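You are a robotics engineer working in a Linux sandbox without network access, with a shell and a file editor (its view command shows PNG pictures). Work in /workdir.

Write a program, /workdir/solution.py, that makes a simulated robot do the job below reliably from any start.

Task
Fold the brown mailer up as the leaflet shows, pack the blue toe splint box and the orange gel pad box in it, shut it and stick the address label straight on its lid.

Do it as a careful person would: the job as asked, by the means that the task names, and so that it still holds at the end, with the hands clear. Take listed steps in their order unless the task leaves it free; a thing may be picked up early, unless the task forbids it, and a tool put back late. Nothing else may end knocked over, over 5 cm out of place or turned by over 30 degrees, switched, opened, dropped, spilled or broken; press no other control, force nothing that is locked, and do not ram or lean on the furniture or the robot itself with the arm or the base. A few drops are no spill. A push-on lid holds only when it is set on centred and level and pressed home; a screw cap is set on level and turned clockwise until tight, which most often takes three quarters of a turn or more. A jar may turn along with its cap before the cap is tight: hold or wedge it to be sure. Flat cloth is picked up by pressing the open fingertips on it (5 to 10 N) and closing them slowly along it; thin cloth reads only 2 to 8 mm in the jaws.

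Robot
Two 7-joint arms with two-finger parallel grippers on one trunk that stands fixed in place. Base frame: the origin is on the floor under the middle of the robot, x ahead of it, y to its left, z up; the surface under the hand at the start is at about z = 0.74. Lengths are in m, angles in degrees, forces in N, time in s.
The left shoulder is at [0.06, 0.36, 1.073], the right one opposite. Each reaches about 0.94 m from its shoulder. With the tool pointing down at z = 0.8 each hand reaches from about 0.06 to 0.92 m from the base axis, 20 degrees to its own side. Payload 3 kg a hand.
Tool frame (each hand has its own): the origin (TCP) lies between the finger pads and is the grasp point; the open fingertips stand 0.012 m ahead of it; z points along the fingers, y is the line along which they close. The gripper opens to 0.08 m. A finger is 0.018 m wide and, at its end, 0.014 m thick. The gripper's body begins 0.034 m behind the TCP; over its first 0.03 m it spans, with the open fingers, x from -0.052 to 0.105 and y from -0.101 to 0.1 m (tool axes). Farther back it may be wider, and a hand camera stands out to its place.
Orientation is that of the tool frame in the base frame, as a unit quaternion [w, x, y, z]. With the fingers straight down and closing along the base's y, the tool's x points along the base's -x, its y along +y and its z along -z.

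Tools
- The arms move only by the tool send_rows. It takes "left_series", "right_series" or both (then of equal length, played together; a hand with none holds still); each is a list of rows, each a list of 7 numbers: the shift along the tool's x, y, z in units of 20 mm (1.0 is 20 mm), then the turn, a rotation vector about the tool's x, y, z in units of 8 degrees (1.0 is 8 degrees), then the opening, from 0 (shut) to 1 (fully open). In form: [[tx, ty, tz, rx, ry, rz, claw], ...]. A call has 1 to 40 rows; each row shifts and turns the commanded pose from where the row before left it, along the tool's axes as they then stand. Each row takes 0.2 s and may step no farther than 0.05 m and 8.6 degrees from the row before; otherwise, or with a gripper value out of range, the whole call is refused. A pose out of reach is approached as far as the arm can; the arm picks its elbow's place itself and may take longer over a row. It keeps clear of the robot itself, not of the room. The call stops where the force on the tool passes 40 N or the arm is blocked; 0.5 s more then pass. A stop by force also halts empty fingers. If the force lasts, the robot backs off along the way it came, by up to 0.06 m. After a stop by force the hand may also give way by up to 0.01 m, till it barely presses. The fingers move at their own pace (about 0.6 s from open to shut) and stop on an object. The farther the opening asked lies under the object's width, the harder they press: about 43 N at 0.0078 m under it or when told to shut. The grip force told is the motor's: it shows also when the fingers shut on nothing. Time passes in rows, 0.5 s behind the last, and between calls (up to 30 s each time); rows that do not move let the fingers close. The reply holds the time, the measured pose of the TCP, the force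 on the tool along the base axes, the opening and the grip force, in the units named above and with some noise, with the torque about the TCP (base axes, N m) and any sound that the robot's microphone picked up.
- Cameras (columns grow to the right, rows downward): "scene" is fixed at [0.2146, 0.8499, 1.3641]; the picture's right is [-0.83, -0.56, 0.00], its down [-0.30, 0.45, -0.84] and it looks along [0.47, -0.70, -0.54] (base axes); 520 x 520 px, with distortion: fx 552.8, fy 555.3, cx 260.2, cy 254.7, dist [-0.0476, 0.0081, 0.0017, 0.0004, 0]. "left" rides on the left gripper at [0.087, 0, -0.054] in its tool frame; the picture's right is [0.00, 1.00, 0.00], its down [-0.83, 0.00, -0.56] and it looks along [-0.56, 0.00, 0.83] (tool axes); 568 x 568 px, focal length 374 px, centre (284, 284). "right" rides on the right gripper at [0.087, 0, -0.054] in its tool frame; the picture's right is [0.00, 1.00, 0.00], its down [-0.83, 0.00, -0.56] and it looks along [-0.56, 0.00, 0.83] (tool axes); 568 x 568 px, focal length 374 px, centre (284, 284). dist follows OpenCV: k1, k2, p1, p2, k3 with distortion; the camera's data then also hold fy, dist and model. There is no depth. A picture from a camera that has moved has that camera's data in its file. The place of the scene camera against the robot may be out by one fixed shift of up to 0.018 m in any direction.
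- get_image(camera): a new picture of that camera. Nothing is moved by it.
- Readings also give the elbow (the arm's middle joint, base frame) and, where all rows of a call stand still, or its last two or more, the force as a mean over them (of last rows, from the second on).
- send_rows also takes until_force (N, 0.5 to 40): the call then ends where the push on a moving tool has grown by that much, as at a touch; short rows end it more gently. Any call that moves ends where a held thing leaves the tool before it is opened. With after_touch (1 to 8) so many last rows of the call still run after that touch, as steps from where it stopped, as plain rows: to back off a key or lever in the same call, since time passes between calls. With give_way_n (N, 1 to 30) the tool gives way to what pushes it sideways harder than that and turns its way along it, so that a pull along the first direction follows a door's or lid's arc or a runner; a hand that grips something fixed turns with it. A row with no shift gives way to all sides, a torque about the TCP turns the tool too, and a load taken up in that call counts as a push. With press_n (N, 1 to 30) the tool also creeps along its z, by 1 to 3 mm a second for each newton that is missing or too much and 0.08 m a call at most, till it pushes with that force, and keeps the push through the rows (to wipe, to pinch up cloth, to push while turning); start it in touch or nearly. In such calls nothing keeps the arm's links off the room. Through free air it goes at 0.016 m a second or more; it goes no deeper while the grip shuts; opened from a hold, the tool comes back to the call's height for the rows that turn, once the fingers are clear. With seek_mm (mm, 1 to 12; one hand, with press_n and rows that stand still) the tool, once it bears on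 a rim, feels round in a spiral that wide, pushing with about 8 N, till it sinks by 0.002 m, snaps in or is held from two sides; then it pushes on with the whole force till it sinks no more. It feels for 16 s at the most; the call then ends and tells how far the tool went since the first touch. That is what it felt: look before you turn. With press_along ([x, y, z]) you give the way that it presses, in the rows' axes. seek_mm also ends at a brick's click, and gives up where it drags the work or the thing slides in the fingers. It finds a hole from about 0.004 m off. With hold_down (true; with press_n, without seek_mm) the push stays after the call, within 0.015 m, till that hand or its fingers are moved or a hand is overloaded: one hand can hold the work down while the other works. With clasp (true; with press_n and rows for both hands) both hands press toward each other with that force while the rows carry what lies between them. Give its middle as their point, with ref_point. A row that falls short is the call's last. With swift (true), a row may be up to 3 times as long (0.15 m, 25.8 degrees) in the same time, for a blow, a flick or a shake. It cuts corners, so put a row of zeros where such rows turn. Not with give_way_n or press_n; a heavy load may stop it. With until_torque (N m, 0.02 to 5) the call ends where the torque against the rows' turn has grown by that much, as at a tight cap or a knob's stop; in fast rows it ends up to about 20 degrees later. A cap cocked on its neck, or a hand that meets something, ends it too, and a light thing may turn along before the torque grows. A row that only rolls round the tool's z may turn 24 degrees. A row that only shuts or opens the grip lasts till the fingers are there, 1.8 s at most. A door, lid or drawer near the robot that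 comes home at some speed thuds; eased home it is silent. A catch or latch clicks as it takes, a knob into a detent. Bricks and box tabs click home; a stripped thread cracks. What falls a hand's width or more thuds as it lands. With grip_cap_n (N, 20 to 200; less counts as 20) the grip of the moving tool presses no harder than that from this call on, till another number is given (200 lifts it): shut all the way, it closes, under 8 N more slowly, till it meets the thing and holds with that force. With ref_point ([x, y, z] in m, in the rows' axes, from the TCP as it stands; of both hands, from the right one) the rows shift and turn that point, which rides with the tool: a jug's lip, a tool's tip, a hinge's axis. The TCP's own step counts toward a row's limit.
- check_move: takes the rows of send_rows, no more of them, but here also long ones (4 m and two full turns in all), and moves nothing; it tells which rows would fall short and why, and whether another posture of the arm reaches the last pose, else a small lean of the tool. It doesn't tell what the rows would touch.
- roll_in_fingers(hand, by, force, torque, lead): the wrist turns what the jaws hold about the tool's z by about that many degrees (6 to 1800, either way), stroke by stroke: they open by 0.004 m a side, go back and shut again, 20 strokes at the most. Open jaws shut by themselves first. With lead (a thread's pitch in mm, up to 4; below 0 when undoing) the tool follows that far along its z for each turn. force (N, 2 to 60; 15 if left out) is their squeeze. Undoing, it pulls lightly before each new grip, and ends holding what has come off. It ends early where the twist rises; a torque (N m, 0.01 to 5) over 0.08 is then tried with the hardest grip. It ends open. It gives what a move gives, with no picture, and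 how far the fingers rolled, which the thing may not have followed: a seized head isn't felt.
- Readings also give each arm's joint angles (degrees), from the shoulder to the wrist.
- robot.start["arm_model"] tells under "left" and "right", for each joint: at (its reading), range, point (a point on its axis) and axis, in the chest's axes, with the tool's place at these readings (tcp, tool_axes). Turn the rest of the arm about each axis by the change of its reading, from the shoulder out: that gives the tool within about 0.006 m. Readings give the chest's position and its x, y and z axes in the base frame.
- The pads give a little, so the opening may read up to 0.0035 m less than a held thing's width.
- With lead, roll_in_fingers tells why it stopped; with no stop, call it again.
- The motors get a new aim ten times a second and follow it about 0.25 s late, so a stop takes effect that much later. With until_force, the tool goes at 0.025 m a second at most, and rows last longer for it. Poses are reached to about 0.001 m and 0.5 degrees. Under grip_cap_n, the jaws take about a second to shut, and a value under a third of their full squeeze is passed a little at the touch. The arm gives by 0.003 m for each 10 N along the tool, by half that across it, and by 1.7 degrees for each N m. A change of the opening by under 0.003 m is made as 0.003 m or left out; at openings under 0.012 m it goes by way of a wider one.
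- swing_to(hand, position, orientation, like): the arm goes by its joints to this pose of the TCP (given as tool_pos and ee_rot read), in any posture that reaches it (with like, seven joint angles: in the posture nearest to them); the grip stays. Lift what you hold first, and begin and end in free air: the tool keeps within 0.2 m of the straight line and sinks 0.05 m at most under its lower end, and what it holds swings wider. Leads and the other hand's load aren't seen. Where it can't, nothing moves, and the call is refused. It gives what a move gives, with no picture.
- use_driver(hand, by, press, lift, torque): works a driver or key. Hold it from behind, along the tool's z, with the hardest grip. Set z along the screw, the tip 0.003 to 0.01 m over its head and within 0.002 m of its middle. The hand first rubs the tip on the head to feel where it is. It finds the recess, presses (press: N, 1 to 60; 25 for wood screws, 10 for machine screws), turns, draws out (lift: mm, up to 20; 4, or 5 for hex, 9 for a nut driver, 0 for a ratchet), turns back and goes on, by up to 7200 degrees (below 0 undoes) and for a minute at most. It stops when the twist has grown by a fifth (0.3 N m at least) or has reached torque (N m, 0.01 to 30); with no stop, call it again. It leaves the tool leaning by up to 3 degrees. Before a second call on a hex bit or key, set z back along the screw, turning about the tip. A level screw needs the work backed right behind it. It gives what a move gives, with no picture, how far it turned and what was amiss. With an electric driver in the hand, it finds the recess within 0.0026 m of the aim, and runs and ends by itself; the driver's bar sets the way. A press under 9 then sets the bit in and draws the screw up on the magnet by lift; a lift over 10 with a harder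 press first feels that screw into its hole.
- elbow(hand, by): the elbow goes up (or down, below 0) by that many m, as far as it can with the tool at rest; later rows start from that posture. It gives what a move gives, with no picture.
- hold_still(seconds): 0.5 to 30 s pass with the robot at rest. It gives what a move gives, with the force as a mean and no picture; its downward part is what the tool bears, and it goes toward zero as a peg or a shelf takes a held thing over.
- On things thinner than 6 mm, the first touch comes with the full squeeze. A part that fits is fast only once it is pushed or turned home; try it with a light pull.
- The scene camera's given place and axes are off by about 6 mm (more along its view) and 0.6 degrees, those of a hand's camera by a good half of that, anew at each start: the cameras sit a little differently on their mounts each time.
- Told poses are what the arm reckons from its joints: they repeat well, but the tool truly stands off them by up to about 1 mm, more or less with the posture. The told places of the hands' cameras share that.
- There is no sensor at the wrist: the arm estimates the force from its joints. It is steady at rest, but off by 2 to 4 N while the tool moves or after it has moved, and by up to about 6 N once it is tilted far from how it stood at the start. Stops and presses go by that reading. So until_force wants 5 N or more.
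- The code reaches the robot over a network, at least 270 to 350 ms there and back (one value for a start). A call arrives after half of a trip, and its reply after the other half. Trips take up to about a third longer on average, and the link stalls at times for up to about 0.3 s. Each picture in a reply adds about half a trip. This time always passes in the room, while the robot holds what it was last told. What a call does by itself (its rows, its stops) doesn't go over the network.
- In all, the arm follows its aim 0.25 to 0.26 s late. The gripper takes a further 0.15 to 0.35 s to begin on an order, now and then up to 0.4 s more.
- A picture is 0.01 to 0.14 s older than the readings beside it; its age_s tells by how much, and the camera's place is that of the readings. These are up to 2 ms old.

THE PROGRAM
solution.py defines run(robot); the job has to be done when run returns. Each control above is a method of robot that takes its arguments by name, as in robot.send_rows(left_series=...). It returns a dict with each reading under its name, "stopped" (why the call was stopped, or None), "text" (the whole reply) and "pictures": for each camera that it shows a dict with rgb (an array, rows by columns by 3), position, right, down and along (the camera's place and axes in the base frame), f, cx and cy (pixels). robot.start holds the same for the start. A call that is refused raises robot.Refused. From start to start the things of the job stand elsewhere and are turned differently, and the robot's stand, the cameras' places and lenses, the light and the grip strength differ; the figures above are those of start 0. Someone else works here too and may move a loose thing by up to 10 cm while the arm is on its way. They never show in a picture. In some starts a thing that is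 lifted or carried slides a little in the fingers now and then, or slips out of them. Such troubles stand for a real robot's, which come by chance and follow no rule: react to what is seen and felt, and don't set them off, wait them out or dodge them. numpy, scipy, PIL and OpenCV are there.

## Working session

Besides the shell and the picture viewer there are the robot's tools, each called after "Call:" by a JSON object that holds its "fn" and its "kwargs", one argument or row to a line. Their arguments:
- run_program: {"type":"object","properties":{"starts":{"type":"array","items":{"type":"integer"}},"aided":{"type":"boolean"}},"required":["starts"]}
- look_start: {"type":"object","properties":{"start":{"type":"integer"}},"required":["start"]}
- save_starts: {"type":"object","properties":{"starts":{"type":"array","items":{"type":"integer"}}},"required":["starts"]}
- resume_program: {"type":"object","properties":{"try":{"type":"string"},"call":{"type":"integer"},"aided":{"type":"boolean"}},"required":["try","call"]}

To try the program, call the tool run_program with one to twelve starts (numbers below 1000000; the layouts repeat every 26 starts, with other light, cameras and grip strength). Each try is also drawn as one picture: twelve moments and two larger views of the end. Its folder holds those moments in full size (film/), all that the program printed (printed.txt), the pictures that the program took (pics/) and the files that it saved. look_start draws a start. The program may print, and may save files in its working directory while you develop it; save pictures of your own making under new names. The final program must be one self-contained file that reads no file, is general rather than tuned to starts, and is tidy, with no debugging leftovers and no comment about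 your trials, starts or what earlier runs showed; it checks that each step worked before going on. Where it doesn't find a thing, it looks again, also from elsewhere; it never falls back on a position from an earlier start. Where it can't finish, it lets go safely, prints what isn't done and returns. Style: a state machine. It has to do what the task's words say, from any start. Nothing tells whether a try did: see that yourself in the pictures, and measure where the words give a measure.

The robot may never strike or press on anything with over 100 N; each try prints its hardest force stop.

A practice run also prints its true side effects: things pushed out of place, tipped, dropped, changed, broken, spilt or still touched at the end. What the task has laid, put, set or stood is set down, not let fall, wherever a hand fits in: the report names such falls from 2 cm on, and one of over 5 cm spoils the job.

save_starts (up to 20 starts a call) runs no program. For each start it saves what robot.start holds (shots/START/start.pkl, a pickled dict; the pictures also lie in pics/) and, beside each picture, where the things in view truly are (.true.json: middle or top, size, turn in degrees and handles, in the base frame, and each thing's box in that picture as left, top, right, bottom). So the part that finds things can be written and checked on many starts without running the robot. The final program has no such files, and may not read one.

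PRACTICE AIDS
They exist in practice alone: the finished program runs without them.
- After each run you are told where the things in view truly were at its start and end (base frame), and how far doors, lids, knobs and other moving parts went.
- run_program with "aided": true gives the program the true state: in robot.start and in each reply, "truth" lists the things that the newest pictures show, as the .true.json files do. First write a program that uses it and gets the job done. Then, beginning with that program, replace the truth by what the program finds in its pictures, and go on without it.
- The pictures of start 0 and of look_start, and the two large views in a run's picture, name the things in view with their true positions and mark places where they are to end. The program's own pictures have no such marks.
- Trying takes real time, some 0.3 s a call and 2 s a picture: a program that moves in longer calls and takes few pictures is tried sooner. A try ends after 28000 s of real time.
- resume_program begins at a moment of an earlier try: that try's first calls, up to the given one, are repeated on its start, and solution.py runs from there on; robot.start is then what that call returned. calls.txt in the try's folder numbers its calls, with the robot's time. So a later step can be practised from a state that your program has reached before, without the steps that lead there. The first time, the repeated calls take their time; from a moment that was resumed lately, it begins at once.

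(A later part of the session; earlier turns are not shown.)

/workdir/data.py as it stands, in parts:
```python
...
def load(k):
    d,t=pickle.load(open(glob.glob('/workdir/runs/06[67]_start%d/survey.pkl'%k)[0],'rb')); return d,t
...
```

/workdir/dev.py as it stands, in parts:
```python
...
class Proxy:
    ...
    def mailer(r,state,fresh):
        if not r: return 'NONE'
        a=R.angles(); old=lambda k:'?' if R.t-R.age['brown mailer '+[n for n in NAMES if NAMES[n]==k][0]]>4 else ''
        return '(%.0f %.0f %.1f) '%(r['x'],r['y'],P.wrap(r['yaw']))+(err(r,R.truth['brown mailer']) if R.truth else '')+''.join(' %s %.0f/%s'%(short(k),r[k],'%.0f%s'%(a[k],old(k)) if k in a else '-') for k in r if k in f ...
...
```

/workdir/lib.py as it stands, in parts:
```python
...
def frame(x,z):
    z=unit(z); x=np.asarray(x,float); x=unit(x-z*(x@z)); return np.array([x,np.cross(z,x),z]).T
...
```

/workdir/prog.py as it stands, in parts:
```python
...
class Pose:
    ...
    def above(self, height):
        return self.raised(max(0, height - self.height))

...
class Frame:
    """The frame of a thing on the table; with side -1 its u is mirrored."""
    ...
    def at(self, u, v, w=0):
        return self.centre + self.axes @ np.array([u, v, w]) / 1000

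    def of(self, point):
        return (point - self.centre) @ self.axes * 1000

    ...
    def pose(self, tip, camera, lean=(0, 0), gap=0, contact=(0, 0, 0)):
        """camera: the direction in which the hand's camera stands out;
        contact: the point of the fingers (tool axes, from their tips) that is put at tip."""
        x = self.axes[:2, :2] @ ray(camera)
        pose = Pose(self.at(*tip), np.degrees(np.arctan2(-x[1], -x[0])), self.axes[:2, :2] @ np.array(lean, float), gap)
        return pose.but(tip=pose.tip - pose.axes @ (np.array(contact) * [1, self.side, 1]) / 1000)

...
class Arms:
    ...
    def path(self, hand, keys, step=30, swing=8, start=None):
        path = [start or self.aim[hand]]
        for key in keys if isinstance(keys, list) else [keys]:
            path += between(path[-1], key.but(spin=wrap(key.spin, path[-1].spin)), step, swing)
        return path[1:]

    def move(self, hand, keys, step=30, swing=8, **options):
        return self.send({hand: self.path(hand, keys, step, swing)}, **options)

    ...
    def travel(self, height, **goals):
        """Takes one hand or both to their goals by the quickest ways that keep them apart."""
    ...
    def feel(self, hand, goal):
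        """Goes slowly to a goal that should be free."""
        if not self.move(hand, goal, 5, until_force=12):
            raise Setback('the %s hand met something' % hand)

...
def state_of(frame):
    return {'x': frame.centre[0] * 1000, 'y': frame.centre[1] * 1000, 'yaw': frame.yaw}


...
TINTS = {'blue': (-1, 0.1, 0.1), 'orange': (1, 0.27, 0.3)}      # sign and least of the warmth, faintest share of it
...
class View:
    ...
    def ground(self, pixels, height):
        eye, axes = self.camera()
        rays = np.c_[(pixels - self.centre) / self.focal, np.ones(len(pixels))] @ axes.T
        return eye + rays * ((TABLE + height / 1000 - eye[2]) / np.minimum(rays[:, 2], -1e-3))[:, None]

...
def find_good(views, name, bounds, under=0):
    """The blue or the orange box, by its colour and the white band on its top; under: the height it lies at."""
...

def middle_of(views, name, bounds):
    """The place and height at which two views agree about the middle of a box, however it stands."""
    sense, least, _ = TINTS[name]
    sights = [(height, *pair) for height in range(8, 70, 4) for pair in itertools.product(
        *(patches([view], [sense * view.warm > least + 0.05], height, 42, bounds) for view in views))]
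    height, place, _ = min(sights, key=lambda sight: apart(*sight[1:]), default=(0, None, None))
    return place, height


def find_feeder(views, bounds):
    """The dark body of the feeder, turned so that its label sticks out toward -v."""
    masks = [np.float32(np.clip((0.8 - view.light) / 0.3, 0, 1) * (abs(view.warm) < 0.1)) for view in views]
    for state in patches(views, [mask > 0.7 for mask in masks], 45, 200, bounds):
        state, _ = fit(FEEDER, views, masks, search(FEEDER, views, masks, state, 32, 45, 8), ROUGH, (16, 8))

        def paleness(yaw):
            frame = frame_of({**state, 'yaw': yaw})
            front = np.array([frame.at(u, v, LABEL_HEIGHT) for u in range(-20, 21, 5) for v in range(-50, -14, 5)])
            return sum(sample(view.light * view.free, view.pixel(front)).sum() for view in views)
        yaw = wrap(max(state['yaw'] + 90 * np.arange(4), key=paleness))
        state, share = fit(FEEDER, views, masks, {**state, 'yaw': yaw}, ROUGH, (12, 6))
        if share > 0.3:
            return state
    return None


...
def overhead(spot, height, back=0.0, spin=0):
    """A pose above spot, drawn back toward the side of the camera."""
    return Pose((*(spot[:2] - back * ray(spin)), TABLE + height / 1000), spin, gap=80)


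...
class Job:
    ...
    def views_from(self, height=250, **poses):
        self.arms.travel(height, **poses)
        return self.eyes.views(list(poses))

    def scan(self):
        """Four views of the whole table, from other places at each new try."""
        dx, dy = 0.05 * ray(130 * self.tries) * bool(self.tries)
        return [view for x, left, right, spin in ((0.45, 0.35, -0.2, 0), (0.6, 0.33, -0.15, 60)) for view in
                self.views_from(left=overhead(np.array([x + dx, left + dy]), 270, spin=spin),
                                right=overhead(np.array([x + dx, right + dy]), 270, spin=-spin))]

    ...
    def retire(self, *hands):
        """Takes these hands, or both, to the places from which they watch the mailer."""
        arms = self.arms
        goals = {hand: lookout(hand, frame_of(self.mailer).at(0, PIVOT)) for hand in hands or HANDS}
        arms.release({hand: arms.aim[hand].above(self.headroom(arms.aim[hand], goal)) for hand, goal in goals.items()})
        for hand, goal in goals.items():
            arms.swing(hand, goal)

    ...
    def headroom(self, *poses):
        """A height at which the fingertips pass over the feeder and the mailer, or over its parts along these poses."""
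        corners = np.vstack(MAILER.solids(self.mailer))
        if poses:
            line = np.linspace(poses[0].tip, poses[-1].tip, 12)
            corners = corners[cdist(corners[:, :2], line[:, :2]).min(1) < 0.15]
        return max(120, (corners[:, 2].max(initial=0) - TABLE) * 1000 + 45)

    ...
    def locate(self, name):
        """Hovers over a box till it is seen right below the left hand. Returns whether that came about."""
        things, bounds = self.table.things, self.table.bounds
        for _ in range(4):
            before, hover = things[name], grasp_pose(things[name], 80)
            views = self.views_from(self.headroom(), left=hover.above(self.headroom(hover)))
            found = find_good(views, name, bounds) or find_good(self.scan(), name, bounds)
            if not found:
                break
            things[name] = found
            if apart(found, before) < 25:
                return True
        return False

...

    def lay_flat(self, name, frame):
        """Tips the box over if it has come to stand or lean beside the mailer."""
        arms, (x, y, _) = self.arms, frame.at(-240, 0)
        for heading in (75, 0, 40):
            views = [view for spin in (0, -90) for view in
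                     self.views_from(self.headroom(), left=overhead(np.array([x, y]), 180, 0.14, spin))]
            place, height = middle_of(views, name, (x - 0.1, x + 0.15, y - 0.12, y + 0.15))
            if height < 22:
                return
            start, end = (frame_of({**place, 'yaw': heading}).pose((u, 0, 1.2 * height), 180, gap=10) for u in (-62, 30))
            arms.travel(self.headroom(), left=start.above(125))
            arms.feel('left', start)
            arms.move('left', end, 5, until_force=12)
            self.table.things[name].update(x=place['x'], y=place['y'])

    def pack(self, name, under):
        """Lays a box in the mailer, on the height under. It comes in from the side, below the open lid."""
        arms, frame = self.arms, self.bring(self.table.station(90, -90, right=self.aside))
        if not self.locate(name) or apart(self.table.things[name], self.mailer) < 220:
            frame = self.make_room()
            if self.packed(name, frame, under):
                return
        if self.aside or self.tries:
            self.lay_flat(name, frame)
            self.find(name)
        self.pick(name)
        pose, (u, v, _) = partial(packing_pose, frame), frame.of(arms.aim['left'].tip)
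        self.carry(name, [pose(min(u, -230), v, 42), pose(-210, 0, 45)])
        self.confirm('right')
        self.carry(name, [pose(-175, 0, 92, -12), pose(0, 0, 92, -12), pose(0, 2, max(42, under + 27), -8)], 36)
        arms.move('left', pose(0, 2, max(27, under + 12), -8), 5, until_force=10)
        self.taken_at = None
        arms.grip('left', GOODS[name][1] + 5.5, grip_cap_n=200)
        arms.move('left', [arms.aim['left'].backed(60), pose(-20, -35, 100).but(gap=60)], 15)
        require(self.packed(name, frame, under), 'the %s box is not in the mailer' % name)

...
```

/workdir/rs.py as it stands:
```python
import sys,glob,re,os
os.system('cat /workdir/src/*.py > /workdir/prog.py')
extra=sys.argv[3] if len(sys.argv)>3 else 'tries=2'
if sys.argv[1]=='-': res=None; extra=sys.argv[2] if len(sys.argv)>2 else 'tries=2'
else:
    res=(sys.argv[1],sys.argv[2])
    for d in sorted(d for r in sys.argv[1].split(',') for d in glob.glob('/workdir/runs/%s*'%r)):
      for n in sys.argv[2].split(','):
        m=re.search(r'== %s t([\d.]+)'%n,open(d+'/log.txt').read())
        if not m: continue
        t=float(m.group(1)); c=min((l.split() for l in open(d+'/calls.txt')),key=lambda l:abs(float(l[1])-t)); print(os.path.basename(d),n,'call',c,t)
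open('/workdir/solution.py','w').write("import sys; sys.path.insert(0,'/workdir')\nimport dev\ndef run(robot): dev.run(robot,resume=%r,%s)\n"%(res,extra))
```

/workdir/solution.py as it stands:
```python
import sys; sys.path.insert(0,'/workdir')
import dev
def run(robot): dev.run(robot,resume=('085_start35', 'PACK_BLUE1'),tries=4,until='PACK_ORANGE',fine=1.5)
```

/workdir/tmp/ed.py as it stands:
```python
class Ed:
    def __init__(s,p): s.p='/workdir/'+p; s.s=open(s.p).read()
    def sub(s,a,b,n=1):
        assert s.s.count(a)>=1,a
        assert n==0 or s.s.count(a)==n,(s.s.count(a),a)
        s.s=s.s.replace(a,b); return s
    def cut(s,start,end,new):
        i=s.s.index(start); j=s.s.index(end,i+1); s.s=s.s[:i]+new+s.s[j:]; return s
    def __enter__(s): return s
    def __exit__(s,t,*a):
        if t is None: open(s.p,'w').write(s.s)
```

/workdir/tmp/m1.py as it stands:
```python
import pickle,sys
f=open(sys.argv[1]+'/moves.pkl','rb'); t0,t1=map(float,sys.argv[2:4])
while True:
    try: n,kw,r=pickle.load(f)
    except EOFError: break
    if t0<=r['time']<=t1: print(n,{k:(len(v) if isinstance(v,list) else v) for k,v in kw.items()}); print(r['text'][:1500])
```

```bash
cd /workdir; sed 's/J[-0-9,]* //g' runs/088_start35/trace.txt | cut -c1-150 | tail -n +22 | head -70
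```

```text
 918.6  L2 (-220 50 270) F(-1 -1 0) g79.6 R2 (60 -57 187) F(1 -3 0) g79.6
 921.0  R0 (219 50 270) F(1 -2 0) g79.6 J24,-4,-8,131,-1,53,-73
##   921 track l9,r10 q1.00 0.3s (494 0 -89.9) e(2.1 0.4 0.1) lid -68/-67 Rtop 100/80 Rinner 86/99 Ltop 103/88 Linner 83/92
 924.5  L7 (-154 -1 120) F(-1 -0 1) g0.0 J9,8,14,148,-25,15,-43
 927.5  L11 (-154 -1 69) F(-0 -0 2) g0.0 J15,17,5,145,-39,9,-31
 932.1  L19 (-61 -1 69) F(-0 -1 0) g0.0
 933.3  L2 (-63 -11 117) F(0 0 1) g0.0
 935.5  L7 (30 -11 202) F(-1 -1 1) g79.7 J20,14,23,120,-7,47,-42
##   936 good l11 q 0.0s blue NONE
 939.8  L14 (-241 -141 181) F(-1 -0 1) g79.7 J9,-28,16,169,12,39,13
 943.9  L14 (-380 0 180) F(-0 -0 2) g79.7 J11,-6,-14,149,-3,37,-91
 950.5  L26 (-153 73 126) F(1 -1 1) g9.4 J20,17,2,128,-0,35,97
 953.9  L13 (-153 73 63) F(-1 -0 2) g9.4
 958.5  L19 (-240 97 63) F(0 -1 1) g9.4
 962.5  L15 (-239 -141 181) F(0 -1 2) g80.0 J23,-28,-1,169,-0,38,22
 966.6  L14 (-379 -0 180) F(-0 0 2) g80.0 J30,-7,-33,149,-6,37,-88
 971.4  L17 (-212 34 126) F(-0 -1 1) g10.0 J31,10,-14,139,5,32,13
 973.5  L14 (-212 35 105) F(-0 -1 3) g10.0
##   974 TEXT stopped in row 7 (left hand): the force on the tool changed by as much as was asked; the commanded pose now lies on the row's line, as f
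## 974 PRINT Could not pack the toe splint box: the left hand met something.
 975.0  L1 (-212 35 105) F(-0 -0 2) g30.0
 976.8  L5 (-213 34 165) F(-1 -1 -1) g30.0
 978.0  L2 (-213 34 200) F(-0 -1 0) g30.0
## == PACK_BLUE2 t978.0 real 154 
 980.4  L2 (-213 34 200) F(-0 -1 1) g80.0 R2 (220 48 270) F(-1 -2 -1) g79.6
 983.5  L0 (-220 50 270) F(-1 -0 0) g80.0 J20,-4,-4,131,-0,53,-74
##   984 track l16,r17 q0.99 0.3s (494 0 -89.8) e(2.0 0.2 0.2) Rtop 100/80 Rinner 86/99 Ltop 104/88 Linner 82/92
 987.0  L7 (-214 91 187) F(0 -0 2) g80.0 J19,10,-3,128,0,43,-116
##   987 good l18 q0.36 0.0s blue e(-46.2 -15.1 -62.3)
 993.0  L23 (-208 -41 121) F(0 -0 2) g80.0 J18,1,3,153,-0,26,33
##   993 good l19 q0.38 0.0s blue e(54.6 13.0 -68.4)
 996.4  L10 (-235 59 120) F(-1 -0 2) g80.0 J14,12,-0,136,0,32,20
##   996 good l20 q0.43 0.0s blue e(27.9 -11.9 90.0)
 999.3  L8 (-211 33 175) F(-0 -0 1) g80.0 J16,3,2,139,-1,38,2
##   999 good l21 q0.36 0.1s blue e(24.1 4.3 -89.9)
1002.1  L7 (-241 -140 181) F(-0 0 2) g80.0 J17,-28,6,170,4,38,19
1006.2  L14 (-380 1 181) F(-0 -1 2) g80.0 J22,-7,-25,149,-4,37,-90
1012.8  L26 (-155 71 126) F(1 0 1) g10.0 J28,17,-6,128,3,35,95
1016.2  L13 (-155 71 64) F(-1 -0 1) g10.0
1020.8  L19 (-244 95 64) F(-0 -0 1) g10.0
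1024.6  L15 (-239 -141 181) F(-1 -1 2) g80.0 J30,-28,-10,169,-7,38,28
1028.9  L14 (-380 -0 181) F(-0 0 2) g80.0 J43,-9,-46,149,-11,38,-85
1033.7  L17 (-214 32 126) F(-0 -1 2) g10.1 J46,10,-28,140,9,31,11
1035.9  L14 (-215 33 105) F(-0 0 5) g10.1
##   1036 TEXT stopped in row 7 (left hand): the force on the tool changed by as much as was asked; the commanded pose now lies on the row's line, as 
## 1036 PRINT Could not pack the toe splint box: the left hand met something.
1038.2  L1 (-215 33 105) F(1 0 1) g30.2
1040.2  L6 (-215 32 164) F(0 -2 0) g30.2
1041.4  L2 (-215 32 200) F(0 -0 1) g30.2
## == PACK_BLUE3 t1041.4 real 235 
1043.0  L2 (-215 32 200) F(1 -0 1) g80.0 R2 (220 48 270) F(1 -1 -0) g79.6
1046.2  L0 (-220 51 270) F(-0 -0 2) g80.0 J18,-4,-2,131,-0,53,-74
##   1046 track l26,r27 q0.99 0.3s (494 0 -89.9) e(2.1 0.4 0.1) Rtop 101/80 Rinner 86/99 Ltop 104/88 Linner 82/92
1050.5  L11 (-215 87 188) F(-1 -0 1) g80.0 J18,9,-2,128,1,43,-1
##   1050 good l28 q0.53 0.0s blue e(-11.4 3.7 88.0)
1053.5  L8 (-227 -8 121) F(0 -0 1) g80.0 J18,4,-1,148,0,28,1
##   1054 good l29 q0.46 0.0s blue e(97.1 -37.0 89.1)
1056.1  L6 (-185 101 201) F(-1 -1 1) g80.0 J18,11,-0,123,0,46,3
##   1056 good l30 q 0.0s blue NONE
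1059.8  L12 (-375 0 271) F(0 -1 1) g80.0 R12 (176 -2 271) F(-1 -2 -0) g79.6 J21,-10,2,137,0,52,23
1063.4  L8 (-354 151 271) F(1 -1 1) g80.0 R8 (126 148 269) F(-0 -3 0) g79.6 J21,16,1,104,0,60,82
##   1063 good l31,r32,l33,r34 q0.30 0.0s blue e(18.2 -40.7 88.3)
1067.4  L11 (-182 22 188) F(-0 0 0) g80.0 J16,1,6,138,0,40,5
##   1067 good l35 q0.34 0.0s blue e(21.2 2.8 88.7)
1071.8  L15 (-155 -0 121) F(1 -1 1) g0.0 J18,7,5,148,-22,15,-46
1074.8  L11 (-155 -0 69) F(0 -0 1) g0.0
1079.4  L19 (-62 0 70) F(-1 -0 1) g0.0 J30,21,2,137,-30,14,-29
1080.7  L2 (-62 -11 119) F(-0 -0 1) g0.0
1082.7  L7 (15 -10 202) F(-1 0 1) g80.0 J28,11,14,123,-6,45,-44
##   1083 TEXT left hand out of reach, approached as far as the arm can: row 6 (row 6: the arm would meet the other arm; short by 0.015 m and 2.0 degr
```

```bash
cd /workdir; cat tmp/g3.py | head -30; python3 -c "
import cv2,numpy as np,pickle
row=[]
for i in (12,13):
    h,p,s,m,w,t,a=pickle.load(open('runs/088_start35/views/%03d.pkl'%i,'rb'))
    row.append(cv2.resize(cv2.imdecode(p['rgb'],1)[...,::-1],(400,400)))
cv2.imwrite('tmp/a.png',np.hstack(row))"
```

```text
import sys,pickle,glob,os,numpy as np,cv2
sys.path.insert(0,'/workdir'); sys.path.insert(0,'/workdir/tmp')
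import prog as P, vv, g2, v8
from prog import *
def new(views, name, bounds, under=0):
    length, width, height = GOODS[name]
    box = slab(length, width, under, under + height)
    tints = [-view.warm if name == 'blue' else view.warm for view in views]
    best, best_share = None, 0.25
    for state in patches(views, [tint > (0.1 if name == 'blue' else 0.27) for tint in tints], box.high, 42, bounds):
        frame, near, masks = frame_of(state), [], []
        disc, ring = (np.array([frame.at(*r * ray(a), box.high) for a in range(0, 360, 10) for r in radii])
                      for radii in ((6, 12, 18, 24), (70, 85)))
        for view, tint in zip(views, tints):
            around = view.pixel(ring)
            around = around[sample(view.free, around, 0) > 0]
            level = np.percentile(sample(tint, view.pixel(disc)), PCT)
            if len(around) > 12 and level > (0.12 if name == 'blue' else 0.3):
                white = np.clip((view.light / np.median(sample(view.light, around)) - 1.12) / 0.2, 0, 1)
                floor = np.median(sample(tint, around))
                colour = np.clip(((tint - floor) / (level - floor + 1e-3) - (A if name == 'blue' else B)) / C, 0, 1)
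                near.append(view)
                masks.append(closed(np.maximum(colour, white * (abs(view.warm) < 0.11)), 7))
        if near:
            state, share = fit(box, near, masks, search(box, near, masks, state, 20, 90, 4), ROUGH, (10, 6, 4))
            if share > best_share:
                best, best_share = state, share
    return best and {**best,'q':best_share}
C_=[]
for run,ids,a,r in g2.cases():
```

View /workdir/tmp/a.png

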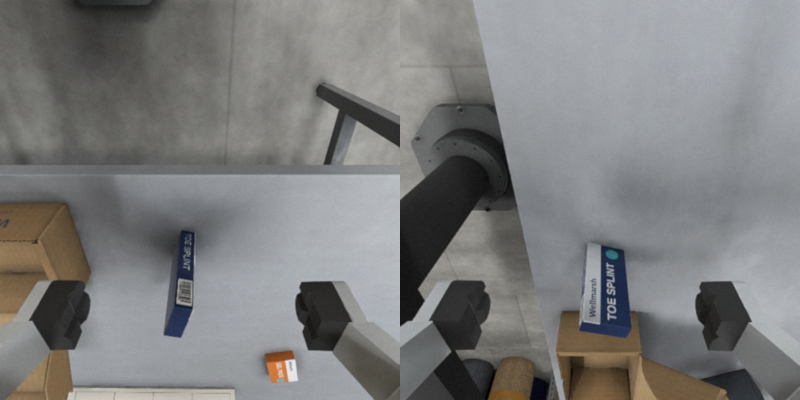

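```bash
cd /workdir; cat > tmp/e1.py <<'E'
import sys; sys.path.insert(0,'/workdir/tmp')
from ed import Ed
with Ed('src/2_vision.py') as e:
    e.cut("def middle_of(","def find_feeder(",'''def middle_of(views, name, spot):
    """The point at which two views agree about the middle of a box near spot, however it stands, or None."""
    sense, least, _ = TINTS[name]
    sights = []
    for view in views:
        pixels = np.argwhere((sense * view.warm > least + 0.08) * view.free)[:, ::-1] + 0.5
        pixels = pixels[np.linalg.norm(view.ground(pixels, 40) - spot, axis=1) < 0.14]
        if len(pixels) < 200:
            return None
        sights.append(view.ground(pixels.mean(0, keepdims=True), np.arange(80)))
    return np.mean(sights, 0)[np.linalg.norm(sights[0] - sights[1], axis=1).argmin()]


''')
with Ed('src/4_job.py') as e:
    e.cut("    def lay_flat(","    def pack(",'''    def lay_flat(self, name, frame):
        """Tips the box over if it has come to stand or lean beside the mailer."""
        arms, spot = self.arms, frame.at(-240, 0)
        for heading in (75, 0, 40):
            views = [view for spin in (0, -90)
                     for view in self.views_from(self.headroom(), left=overhead(spot, 180, 0.14, spin))]
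            middle = middle_of(views, name, spot)
            height = 0 if middle is None else frame.of(middle)[2]
            if height < 22:
                return
            start, end = (Frame(middle, heading).pose((u, 0, 1.1 * height), 180, gap=10) for u in (-62, 30))
            arms.travel(self.headroom(), left=start.above(125))
            arms.feel('left', start)
            arms.move('left', end, 5, until_force=12)
            self.table.things[name] = state_of(Frame(end.tip, 90))

''')
    e.sub("""            found = find_good(views, name, bounds) or find_good(self.scan(), name, bounds)
            if not found:
                break
""","""            found = find_good(views, name, bounds)
            if not found:
                found = find_good(self.scan(), name, bounds)
                self.retire('right')
            if not found:
                break
""")
E
python3 tmp/e1.py; cat src/*.py > prog.py; cat tmp/vv.py | head -20
```

```text
import sys,glob,pickle,cv2,numpy as np
sys.path.insert(0,'/workdir')
import prog as P
class E: pass
def view(run,i):
    hand,pic,solids,mount,white,truth,age=pickle.load(open(glob.glob('/workdir/runs/%s*/views/%03d.pkl'%(run,i))[0],'rb'))
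    pic={**pic,'rgb':cv2.imdecode(pic['rgb'],1)}; e=E(); e.mount=mount; e.white=white
    v=P.View(e,hand,pic,solids); v.rgb=pic['rgb']; v.truth=truth; v.id=i; return v
def sheet(ims,cols=3,size=480,out='/workdir/tmp/a.png'):
    ims=[cv2.resize(np.uint8(i if i.ndim==3 else np.dstack([np.clip(i,0,1)*255]*3)),(size,size),interpolation=cv2.INTER_AREA) for i in ims]; ims+=[ims[0]*0]*(-len(ims)%cols)
    cv2.imwrite(out,np.vstack([np.hstack(ims[i:i+cols]) for i in range(0,len(ims),cols)])[...,::-1])
if __name__=='__main__':
    ims=[]
    for a in sys.argv[2:]:
        im=view(sys.argv[1],int(a)).rgb.copy(); cv2.putText(im,a,(5,22),0,.8,(255,0,0),2); ims.append(im)
    sheet(ims,3 if len(ims)>4 or len(ims)==3 else 2,440 if len(ims)>4 else 500)
```

```bash
cd /workdir; cat > tmp/t1.py <<'E'
import sys; sys.path.insert(0,'/workdir/tmp')
from vv import *
for ids in ((12,13),(14,15),(22,23),(24,25)):
    vs=[view('088',i) for i in ids]
    print(P.middle_of(vs,'blue',np.array([.494,.24,.74])), vs[0].truth['blue toe splint box']['centre'], P.middle_of(vs,'orange',np.array([.494,.24,.74])))
# flat boxes from the survey's views
for run in ('085_start27','085_start35','085_start31','085_start32'):
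  for n,g in (('blue','blue toe splint box'),('orange','orange gel pad box')):
    vs=[view(run,i) for i in (1,5)]; c=np.array(vs[0].truth[g]['centre']); m=P.middle_of(vs,n,c*[1,1,0]+[0,0,.74]); print(run,n,None if m is None else ((m-c)*1000).round())
E
python3 tmp/t1.py; python3 rs.py 085_start35 PACK_BLUE1 "tries=4,until='PACK_ORANGE',fine=1.5"
```

```text
[0.50961568 0.22272893 0.806     ] [0.5, 0.222, 0.792] None
[0.50977829 0.22285048 0.806     ] [0.5, 0.222, 0.792] None
[0.50815353 0.22312099 0.806     ] [0.498, 0.223, 0.792] None
[0.50703281 0.22411548 0.807     ] [0.498, 0.223, 0.792] None
085_start27 blue None
085_start27 orange None
085_start35 blue None
085_start35 orange [-42. -16.  29.]
085_start31 blue None
085_start31 orange None
085_start32 blue [  5. -15.  -9.]
085_start32 orange None
085_start35 PACK_BLUE1 call ['372', '873.0', 's', 'send_rows'] 873.0
```

Call:
{"fn": "resume_program", "kwargs": {
  "try": "085_start35",
  "call": 372,
  "aided": true
}}

```text
start 35: the program ran to its end; ended at 987 s after 57 calls; force stops 0; side effects: none; picture: runs/089_start35/film.png
truly, at the start (base frame, m): brown mailer middle [0.536, 0.162, 0.741], turned -81.0 degrees; blue toe splint box middle [0.604, 0.457, 0.749], turned 46.0 degrees; brown mailer inside top [0.54, 0.163, 0.743], turned -81.0 degrees; orange gel pad box middle [0.804, 0.395, 0.748], turned 15.0 degrees; address label middle [0.719, -0.194, 0.815], turned -58.0 degrees; brown mailer right inner wall middle [0.565, -0.027, 0.741], turned to 0.0 degrees (shut 90.0, open 0.0); brown mailer right front ear middle [0.469, 0.036, 0.741], turned to -0.0 degrees (shut 90.0, open 0.0); brown mailer right wall top middle [0.56, 0.006, 0.741], turned to 0.0 degrees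 (shut 90.0, open 0.0); brown mailer right outer wall middle [0.555, 0.04, 0.741], turned to -0.0 degrees (shut 90.0, open 0.0); brown mailer left inner wall middle [0.507, 0.351, 0.741], turned to 0.0 degrees (shut 90.0, open 0.0); brown mailer left wall top middle [0.512, 0.318, 0.741], turned to 0.0 degrees (shut 90.0, open 0.0); brown mailer right back ear middle [0.638, 0.062, 0.741], turned to 0.0 degrees (shut 90.0, open 0.0); brown mailer left outer wall middle [0.517, 0.285, 0.741], turned to -0.0 degrees (shut 90.0, open 0.0); brown mailer front wall middle [0.45, 0.149, 0.741], turned to 0.0 degrees (shut 90.0, open 0.0); brown mailer left front ear middle [0.434, 0.263, 0.741], turned to -0.0 degrees (shut 90.0, open 0.0); brown mailer left back ear middle [0.603, 0.289, 0.741], turned to 0.0 degrees (shut 90.0, open 0.0)
truly, at the end (base frame, m): brown mailer middle [0.489, -0.001, 0.741], turned -90.0 degrees; blue toe splint box middle [0.495, -0.001, 0.752], turned -90.0 degrees; brown mailer inside top [0.493, -0.001, 0.743], turned -90.0 degrees; orange gel pad box middle [0.804, 0.395, 0.748], turned 15.0 degrees; address label middle [0.719, -0.194, 0.815], turned -58.0 degrees; brown mailer right wall top middle [0.489, -0.091, 0.803], turned to 80.0 degrees (shut 90.0, open 0.0); brown mailer right lid wing middle [0.59, -0.085, 0.844], turned to 86.5 degrees (shut 90.0, open 0.0); brown mailer lid middle [0.598, -0.001, 0.823], turned to -67.4 degrees (shut 90.0, open 0.0); brown mailer right inner wall middle [0.489, -0.088, 0.774], turned to 99.2 degrees (shut 90.0, open 0.0); brown mailer front wall middle [0.433, -0.001, 0.772], turned to 90.0 degrees (shut 90.0, open 0.0); brown mailer right outer wall middle [0.489, -0.095, 0.772], turned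 to 89.6 degrees (shut 90.0, open 0.0); brown mailer left lid wing middle [0.59, 0.082, 0.844], turned to 86.6 degrees (shut 90.0, open 0.0); brown mailer right front ear middle [0.458, -0.091, 0.771], turned to 89.5 degrees (shut 90.0, open 0.0); brown mailer left wall top middle [0.49, 0.089, 0.803], turned to 87.8 degrees (shut 90.0, open 0.0); brown mailer back wall middle [0.546, -0.001, 0.772], turned to 89.3 degrees (shut 90.0, open 0.0); brown mailer right back ear middle [0.521, -0.091, 0.771], turned to 89.5 degrees (shut 90.0, open 0.0)
truly, parts that move: brown mailer right inner wall turns from 90 (shut) to 0 (open) degrees: 0 at the start, 0 to 99.2 on the way, 99.2 at the end; brown mailer right front ear turns from 90 (shut) to 0 (open) degrees: -0 at the start, -0 to 89.5 on the way, 89.5 at the end; brown mailer right wall top turns from 90 (shut) to 0 (open) degrees: 0 at the start, 0 to 80 on the way, 80 at the end; brown mailer right outer wall turns from 90 (shut) to 0 (open) degrees: -0 at the start, -0 to 89.6 on the way, 89.6 at the end; brown mailer left inner wall turns from 90 (shut) to 0 (open) degrees: 0 at the start, 0 to 91.5 on the way, 91.5 at the end; brown mailer left wall top turns from 90 (shut) to 0 (open) degrees: 0 at the start, 0 to 87.9 on the way, 87.8 at the end; brown mailer right back ear turns from 90 (shut) to 0 (open) degrees: 0 at the start, 0 to 89.5 on the way, 89.5 at the end; brown mailer left outer wall turns from 90 (shut) to 0 (open) degrees: -0 at the start, -0 to 89.5 on the way, 89.5 at the end
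```

```bash
cd /workdir; sed 's/J[-0-9,]* //g' runs/089_start35/trace.txt | cut -c1-150 | tail -n +28 | head -50; python3 rs.py 085_start27 PACK_BLUE1 "tries=4,until='PACK_ORANGE',fine=1.5"
```

```text
##   924 good l8 q 0.0s blue NONE
 927.8  L14 (-239 -140 180) F(-1 -1 1) g79.7 J9,-28,16,169,12,38,14
 931.9  L14 (-379 -0 180) F(0 -1 1) g79.7 J12,-6,-14,149,-2,37,-91
 938.5  L26 (-163 1 125) F(0 -0 3) g9.4 J12,8,12,142,-3,30,102
 941.5  L11 (-163 0 72) F(0 -1 1) g9.4
 946.1  L19 (-251 24 73) F(0 -1 -0) g9.4
 949.9  L15 (-238 -141 180) F(-0 -2 2) g80.0 J20,-27,4,170,3,38,21
 954.0  L14 (-379 -1 180) F(-0 -1 2) g80.0 J25,-7,-28,149,-5,37,-89
 957.2  L9 (-251 24 120) F(-0 -0 2) g80.0 J31,8,-17,143,5,29,-80
##   957 good l13 q1.00 0.1s blue e(18.8 63.6 -0.1)
 960.6  L10 (-285 26 120) F(-1 -1 1) g80.0 J29,7,-19,144,5,28,-100
##   961 good l14 q1.00 0.0s blue e(18.9 63.3 -0.1)
 962.6  L1 (-285 26 120) F(-0 -0 1) g76.0
 966.6  L16 (-285 26 44) F(-0 -0 2) g76.0 J27,20,-15,143,16,18,-108
##   967 good l15 q0.51 0.1s blue e(18.9 65.9 -0.0)
 969.6  L8 (-284 27 9) F(-1 -0 1) g76.0
 971.8  L1 (-284 26 8) F(-2 -0 1) g46.5
 973.1  L2 (-285 26 38) F(0 -0 0) g46.5
 975.5  L8 (-208 1 44) F(-0 -1 0) g46.5 J40,20,-17,144,19,18,-85
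##   976 track r16 q0.99 0.2s (493 -1 -90.0) e(1.6 0.1 -0.0) Rtop 100/80 Ltop 104/88 Linner 83/92
 979.0  L9 (2 3 41) F(0 1 1) g46.5 J62,31,-20,127,14,18,-57
 980.6  L4 (2 3 27) F(-1 -1 1) g46.5
 982.0  L1 (2 3 27) F(-1 -1 1) g53.6 M(489 -1 -90 t0)
 984.3  L7 (-18 -35 100) F(0 -0 1) g59.5 J64,19,-22,132,14,31,-60
 986.3  L6 (31 -10 200) F(0 -1 0) g79.6 J65,14,-22,120,8,47,-52
##   986 good l17 q1.00 0.1s blue e(1.0 0.1 0.0)
## == PACK_ORANGE t986.3 real 158 
## ('blue', [0.495, -0.001, 0.752], -90.0, 180) ('orange', [0.804, 0.395, 0.748], 15.0, 0)
## END t986.3 real 158 front=90 back=89 lid=-67 tuck=49 Rfear=90 Rbear=90 Rwing=86 Router=90 Rtop=80 Rinner=99 Lfear=90 Lbear=90 Lwing=87 Louter=90 Lt
085_start27 PACK_BLUE1 call ['318', '757.5', 's', 'send_rows'] 757.5
```

```bash
cd /workdir; grep -h "PRINT Could" runs/08[35]*/log.txt | sed 's/^[0-9]* PRINT //' | cut -c1-90 | sort | uniq -c | sort -rn; grep -l "mailer has moved" runs/*/log.txt; awk 'length>120{print FILENAME": "FNR": "$0}' src/*.py
```

```text
      5 Could not pack the toe splint box: made-up slip.
      4 Could not pack the gel pad box: the orange box slipped out of the fingers.
      4 Could not pack the gel pad box: made-up slip.
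      3 Could not pack the toe splint box: the blue box slipped out of the fingers.
      3 Could not pack the gel pad box: the orange box has moved.
      2 Could not pack the toe splint box: the blue box has moved.
      2 Could not move the two boxes out of the way: the orange box has moved.
      1 Could not raise the back wall: the mailer is not in sight.
      1 Could not raise the back wall: a hand was stopped: stopped in row 9 (right hand): the forc
      1 Could not raise the back wall: a hand was stopped: stopped in row 4 (left hand): the force
      1 Could not pack the toe splint box: the blue box is not in sight.
      1 Could not pack the toe splint box: a hand was stopped: stopped in row 4 (left hand): the f
      1 Could not move the two boxes out of the way: the orange box slipped out of the fingers.
      1 Could not move the two boxes out of the way: the blue box has moved.
      1 Could not lay the label on the lid: a hand was stopped: stopped in row 4 (left hand): the 
      1 Could not crease the wings of the lid: a hand was stopped: stopped in row 22 (left hand): 
runs/077_start1/log.txt
runs/082_start4/log.txt
src/2_vision.py: 234:         return np.concatenate([(view.pixel(shape.place(frames, shape.owner[i], shape.rim[i], w)) * normals).sum(1) - goal
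src/2_vision.py: 248:         values = prior + sigma * least_squares(lambda z: cost(prior + sigma * z), (values - prior) / sigma, max_nfev=12).x
src/2_vision.py: 265:         clear = [all(cv2.pointPolygonTest(hull, pixel, False) < 0 for hull in hulls) for pixel in view.pixel(outer).tolist()]
src/2_vision.py: 417:     shape = Shape({'droop': (None, (0, -LABEL_GRIP), ray(90 + skew), oblong(-30, 30, -40, 40))}, height, height + 0.2, 4)
src/3_plan.py: 245:     return Pose((np.clip(spot[0], 0.48, 0.62), spot[1] + OUTWARD[hand] * away, TABLE + 0.27), -90 * OUTWARD[hand], gap=80)
src/4_job.py: 144:         behind = self.views_from(200, **{hand: overhead(np.array([0.68, middle[1] + 0.15 * sense]), 200, spin=-150 * sense)
src/4_job.py: 406:         arms, frame = self.arms, self.table.station(110, -90, side) if side < 0 else self.table.station(80, -105, 1, -30)
src/4_job.py: 683:         require(abs(label['yaw'] - self.mailer['yaw']) < 4 and apart(label, self.mailer) < 15, 'the label is not straight')
```

```bash
cd /workdir; grep -l "crease the wings of the lid: a hand" runs/08[35]*/log.txt; f=$(grep -l "crease the wings of the lid: a hand" runs/08[35]*/log.txt | head -1); grep -B14 -A3 "TEXT stopped in row 22" ${f/log/trace} | cut -c1-190; grep -B3 -A3 "mailer has moved" runs/077_start1/log.txt runs/082_start4/log.txt | cut -c1-170
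```

```text
runs/083_start1/log.txt
## == CLEAR t19.5 real 45 edge 0.400 left 0.748 lane 0.10
## == WINGS t19.5 real 45 
  27.8  L26 (-124 -1 10) F(1 -1 0) g79.9 J8,52,-1,86,2,42,24 R26 (222 237 270) F(2 0 1) g79.9 J8,1,26,126,-0,54,-55
  29.8  L6 (-125 -0 3) F(3 -3 11) g79.9 M(644 233 -163 t0)
  31.1  L2 (-125 0 3) F(6 -4 18) g79.9
  32.1  L1 (-126 0 3) F(7 -4 20) g79.9 M(644 232 -163 t0)
##   32 track r9 q0.99 0.1s (644 232 -163.0) e(-0.3 -0.1 -0.0)
  38.9  L27 (29 -20 3) F(-7 0 18) g79.9 J14,35,-2,123,2,22,28 M(496 201 -161 t0)
  40.9  L2 (-124 2 22) F(0 0 -0) g79.9 M(492 201 -160 t0)
##   41 track r10 q0.99 0.1s (492 201 -160.6) e(-0.4 -0.5 -0.6)
  43.4  L5 (-124 -1 8) F(-1 -0 0) g79.9 R5 (130 411 270) F(1 0 1) g79.9 J1,-11,15,139,4,52,-77
  45.4  L6 (-124 -0 3) F(4 -3 16) g79.9 M(492 201 -161 t0)
  46.4  L1 (-124 -0 3) F(4 -4 20) g79.9 M(492 201 -160 t0)
  51.5  L40 (-126 97 4) F(-1 2 1) g79.9 J14,42,6,109,-8,30,6 M(529 192 161 t0)
##   52 TEXT stopped in row 22 (left hand): the force on the tool passed its limit at 40 N (the readings are from after the stop); the commanded pose is now the measured one
## 52 PRINT Could not crease the wings of the lid: a hand was stopped: stopped in row 22 (left hand): the force on the tool passed its limit at 40 N (t.
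  54.0  L1 (-127 97 4) F(-1 1 -0) g79.9 M(529 193 161 t0)
  56.0  L6 (-127 97 63) F(0 0 0) g79.9
runs/077_start1/log.txt-== RIGHT_WALL1 t596.1 real 1213 
runs/077_start1/log.txt-  605 track l40,r41 q0.56/0.27 0.6s (431 102 -102.7) e(-7.1 -1.1 0.3) back 45/79 front 100/80
runs/077_start1/log.txt-  614 track r42 q0.69/0.69 0.4s (440 98 -108.9) e(-0.9 -0.1 0.1)
runs/077_start1/log.txt:614 PRINT Could not roll the right wall in: the mailer has moved.
runs/077_start1/log.txt-== RIGHT_WALL2 t621.0 real 1246 
runs/077_start1/log.txt-  627 track l43,r44 q0.82 0.2s (441 98 -108.9) e(-0.4 -0.4 0.1)
runs/077_start1/log.txt-  633 track r45 q0.68/0.68 0.3s (440 97 -108.9) e(-0.8 -1.0 0.1)
--
runs/082_start4/log.txt-== SHUT1 t1020.3 real 1900 
runs/082_start4/log.txt-  1024 track l78,r79 q1.00 0.3s (574 90 0.3) e(-0.2 -0.1 0.3) Rtop 90/80 Rinner 85/99
runs/082_start4/log.txt-  1030 track l80 q1.00 0.2s (570 103 4.0) e(0.4 -0.1 -0.0) tuck 55/84 Rbear 80/90 Rinner 85/99
runs/082_start4/log.txt:1030 PRINT Could not shut the lid: the mailer has moved.
runs/082_start4/log.txt-== SHUT2 t1037.9 real 1930 
runs/082_start4/log.txt-  1043 track l81,r82 q0.96 0.4s (570 104 3.9) e(0.9 -0.2 -0.1) tuck 60/68 lid 55/45 Rinner 85/99
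runs/082_start4/log.txt-  1049 track l83 q0.97 0.2s (565 118 7.6) e(-0.1 -0.5 -0.4) tuck 60/86 Rinner 85/99
runs/082_start4/log.txt:1049 PRINT Could not shut the lid: the mailer has moved.
runs/082_start4/log.txt-1057 PRINT Not done: shut the lid; lay the label on the lid; press the label down.
runs/082_start4/log.txt-END t1057.0 real 1961 front=91 back=91 lid=45 tuck=68 Rfear=90 Rbear=90 Rwing=88 Router=90 Rtop=80 Rinner=99 Lfear=90 Lbear=90 Lwing=88 Louter=90 
```

```bash
cd /workdir; ls runs/083_start1/pics | grep scene | head -4; python3 tmp/m1.py runs/083_start1 51 52 | grep -E "left_|stop"; python3 - <<'E'
import cv2,numpy as np,glob
d='/workdir/runs/083_start1/pics/'
s=sorted(glob.glob(d+'*scene.png')); s=[x for x in s if not x.endswith('000_scene.png')][0]; n=int(s.split('/')[-1][:3])
im=[cv2.resize(cv2.imread(d+'%03d_%s.png'%(n+i,c)),(480,480)) for i,c in enumerate(('scene','left','right'))]
cv2.imwrite('/workdir/tmp/a.png',np.hstack(im))
E
```

```text
000_scene.json
000_scene.png
031_scene.json
031_scene.png
send_rows {'left_series': 40}
left_tool_pos: [0.6429, 0.1509, 0.7556]
left_ee_rot: [0.0, 0.162, 0.987, 0.0]
left_force: [1.6, -1.6, 0.7]
left_moment: [0.17, 0.05, 0.06]
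left_opening: 0.0799
left_grasp_force: 0.0
left_joint angles: [13.8, 41.5, 5.8, 109.2, -7.7, 29.7, 6.2]
left_elbow: [0.321, 0.2871, 1.255]
stops so far: 1, the hardest at 40 N
stopped in row 22 (left hand): the force on the tool passed its limit at 40 N (the readings are from after the stop); the commanded pose is now the measured one
```

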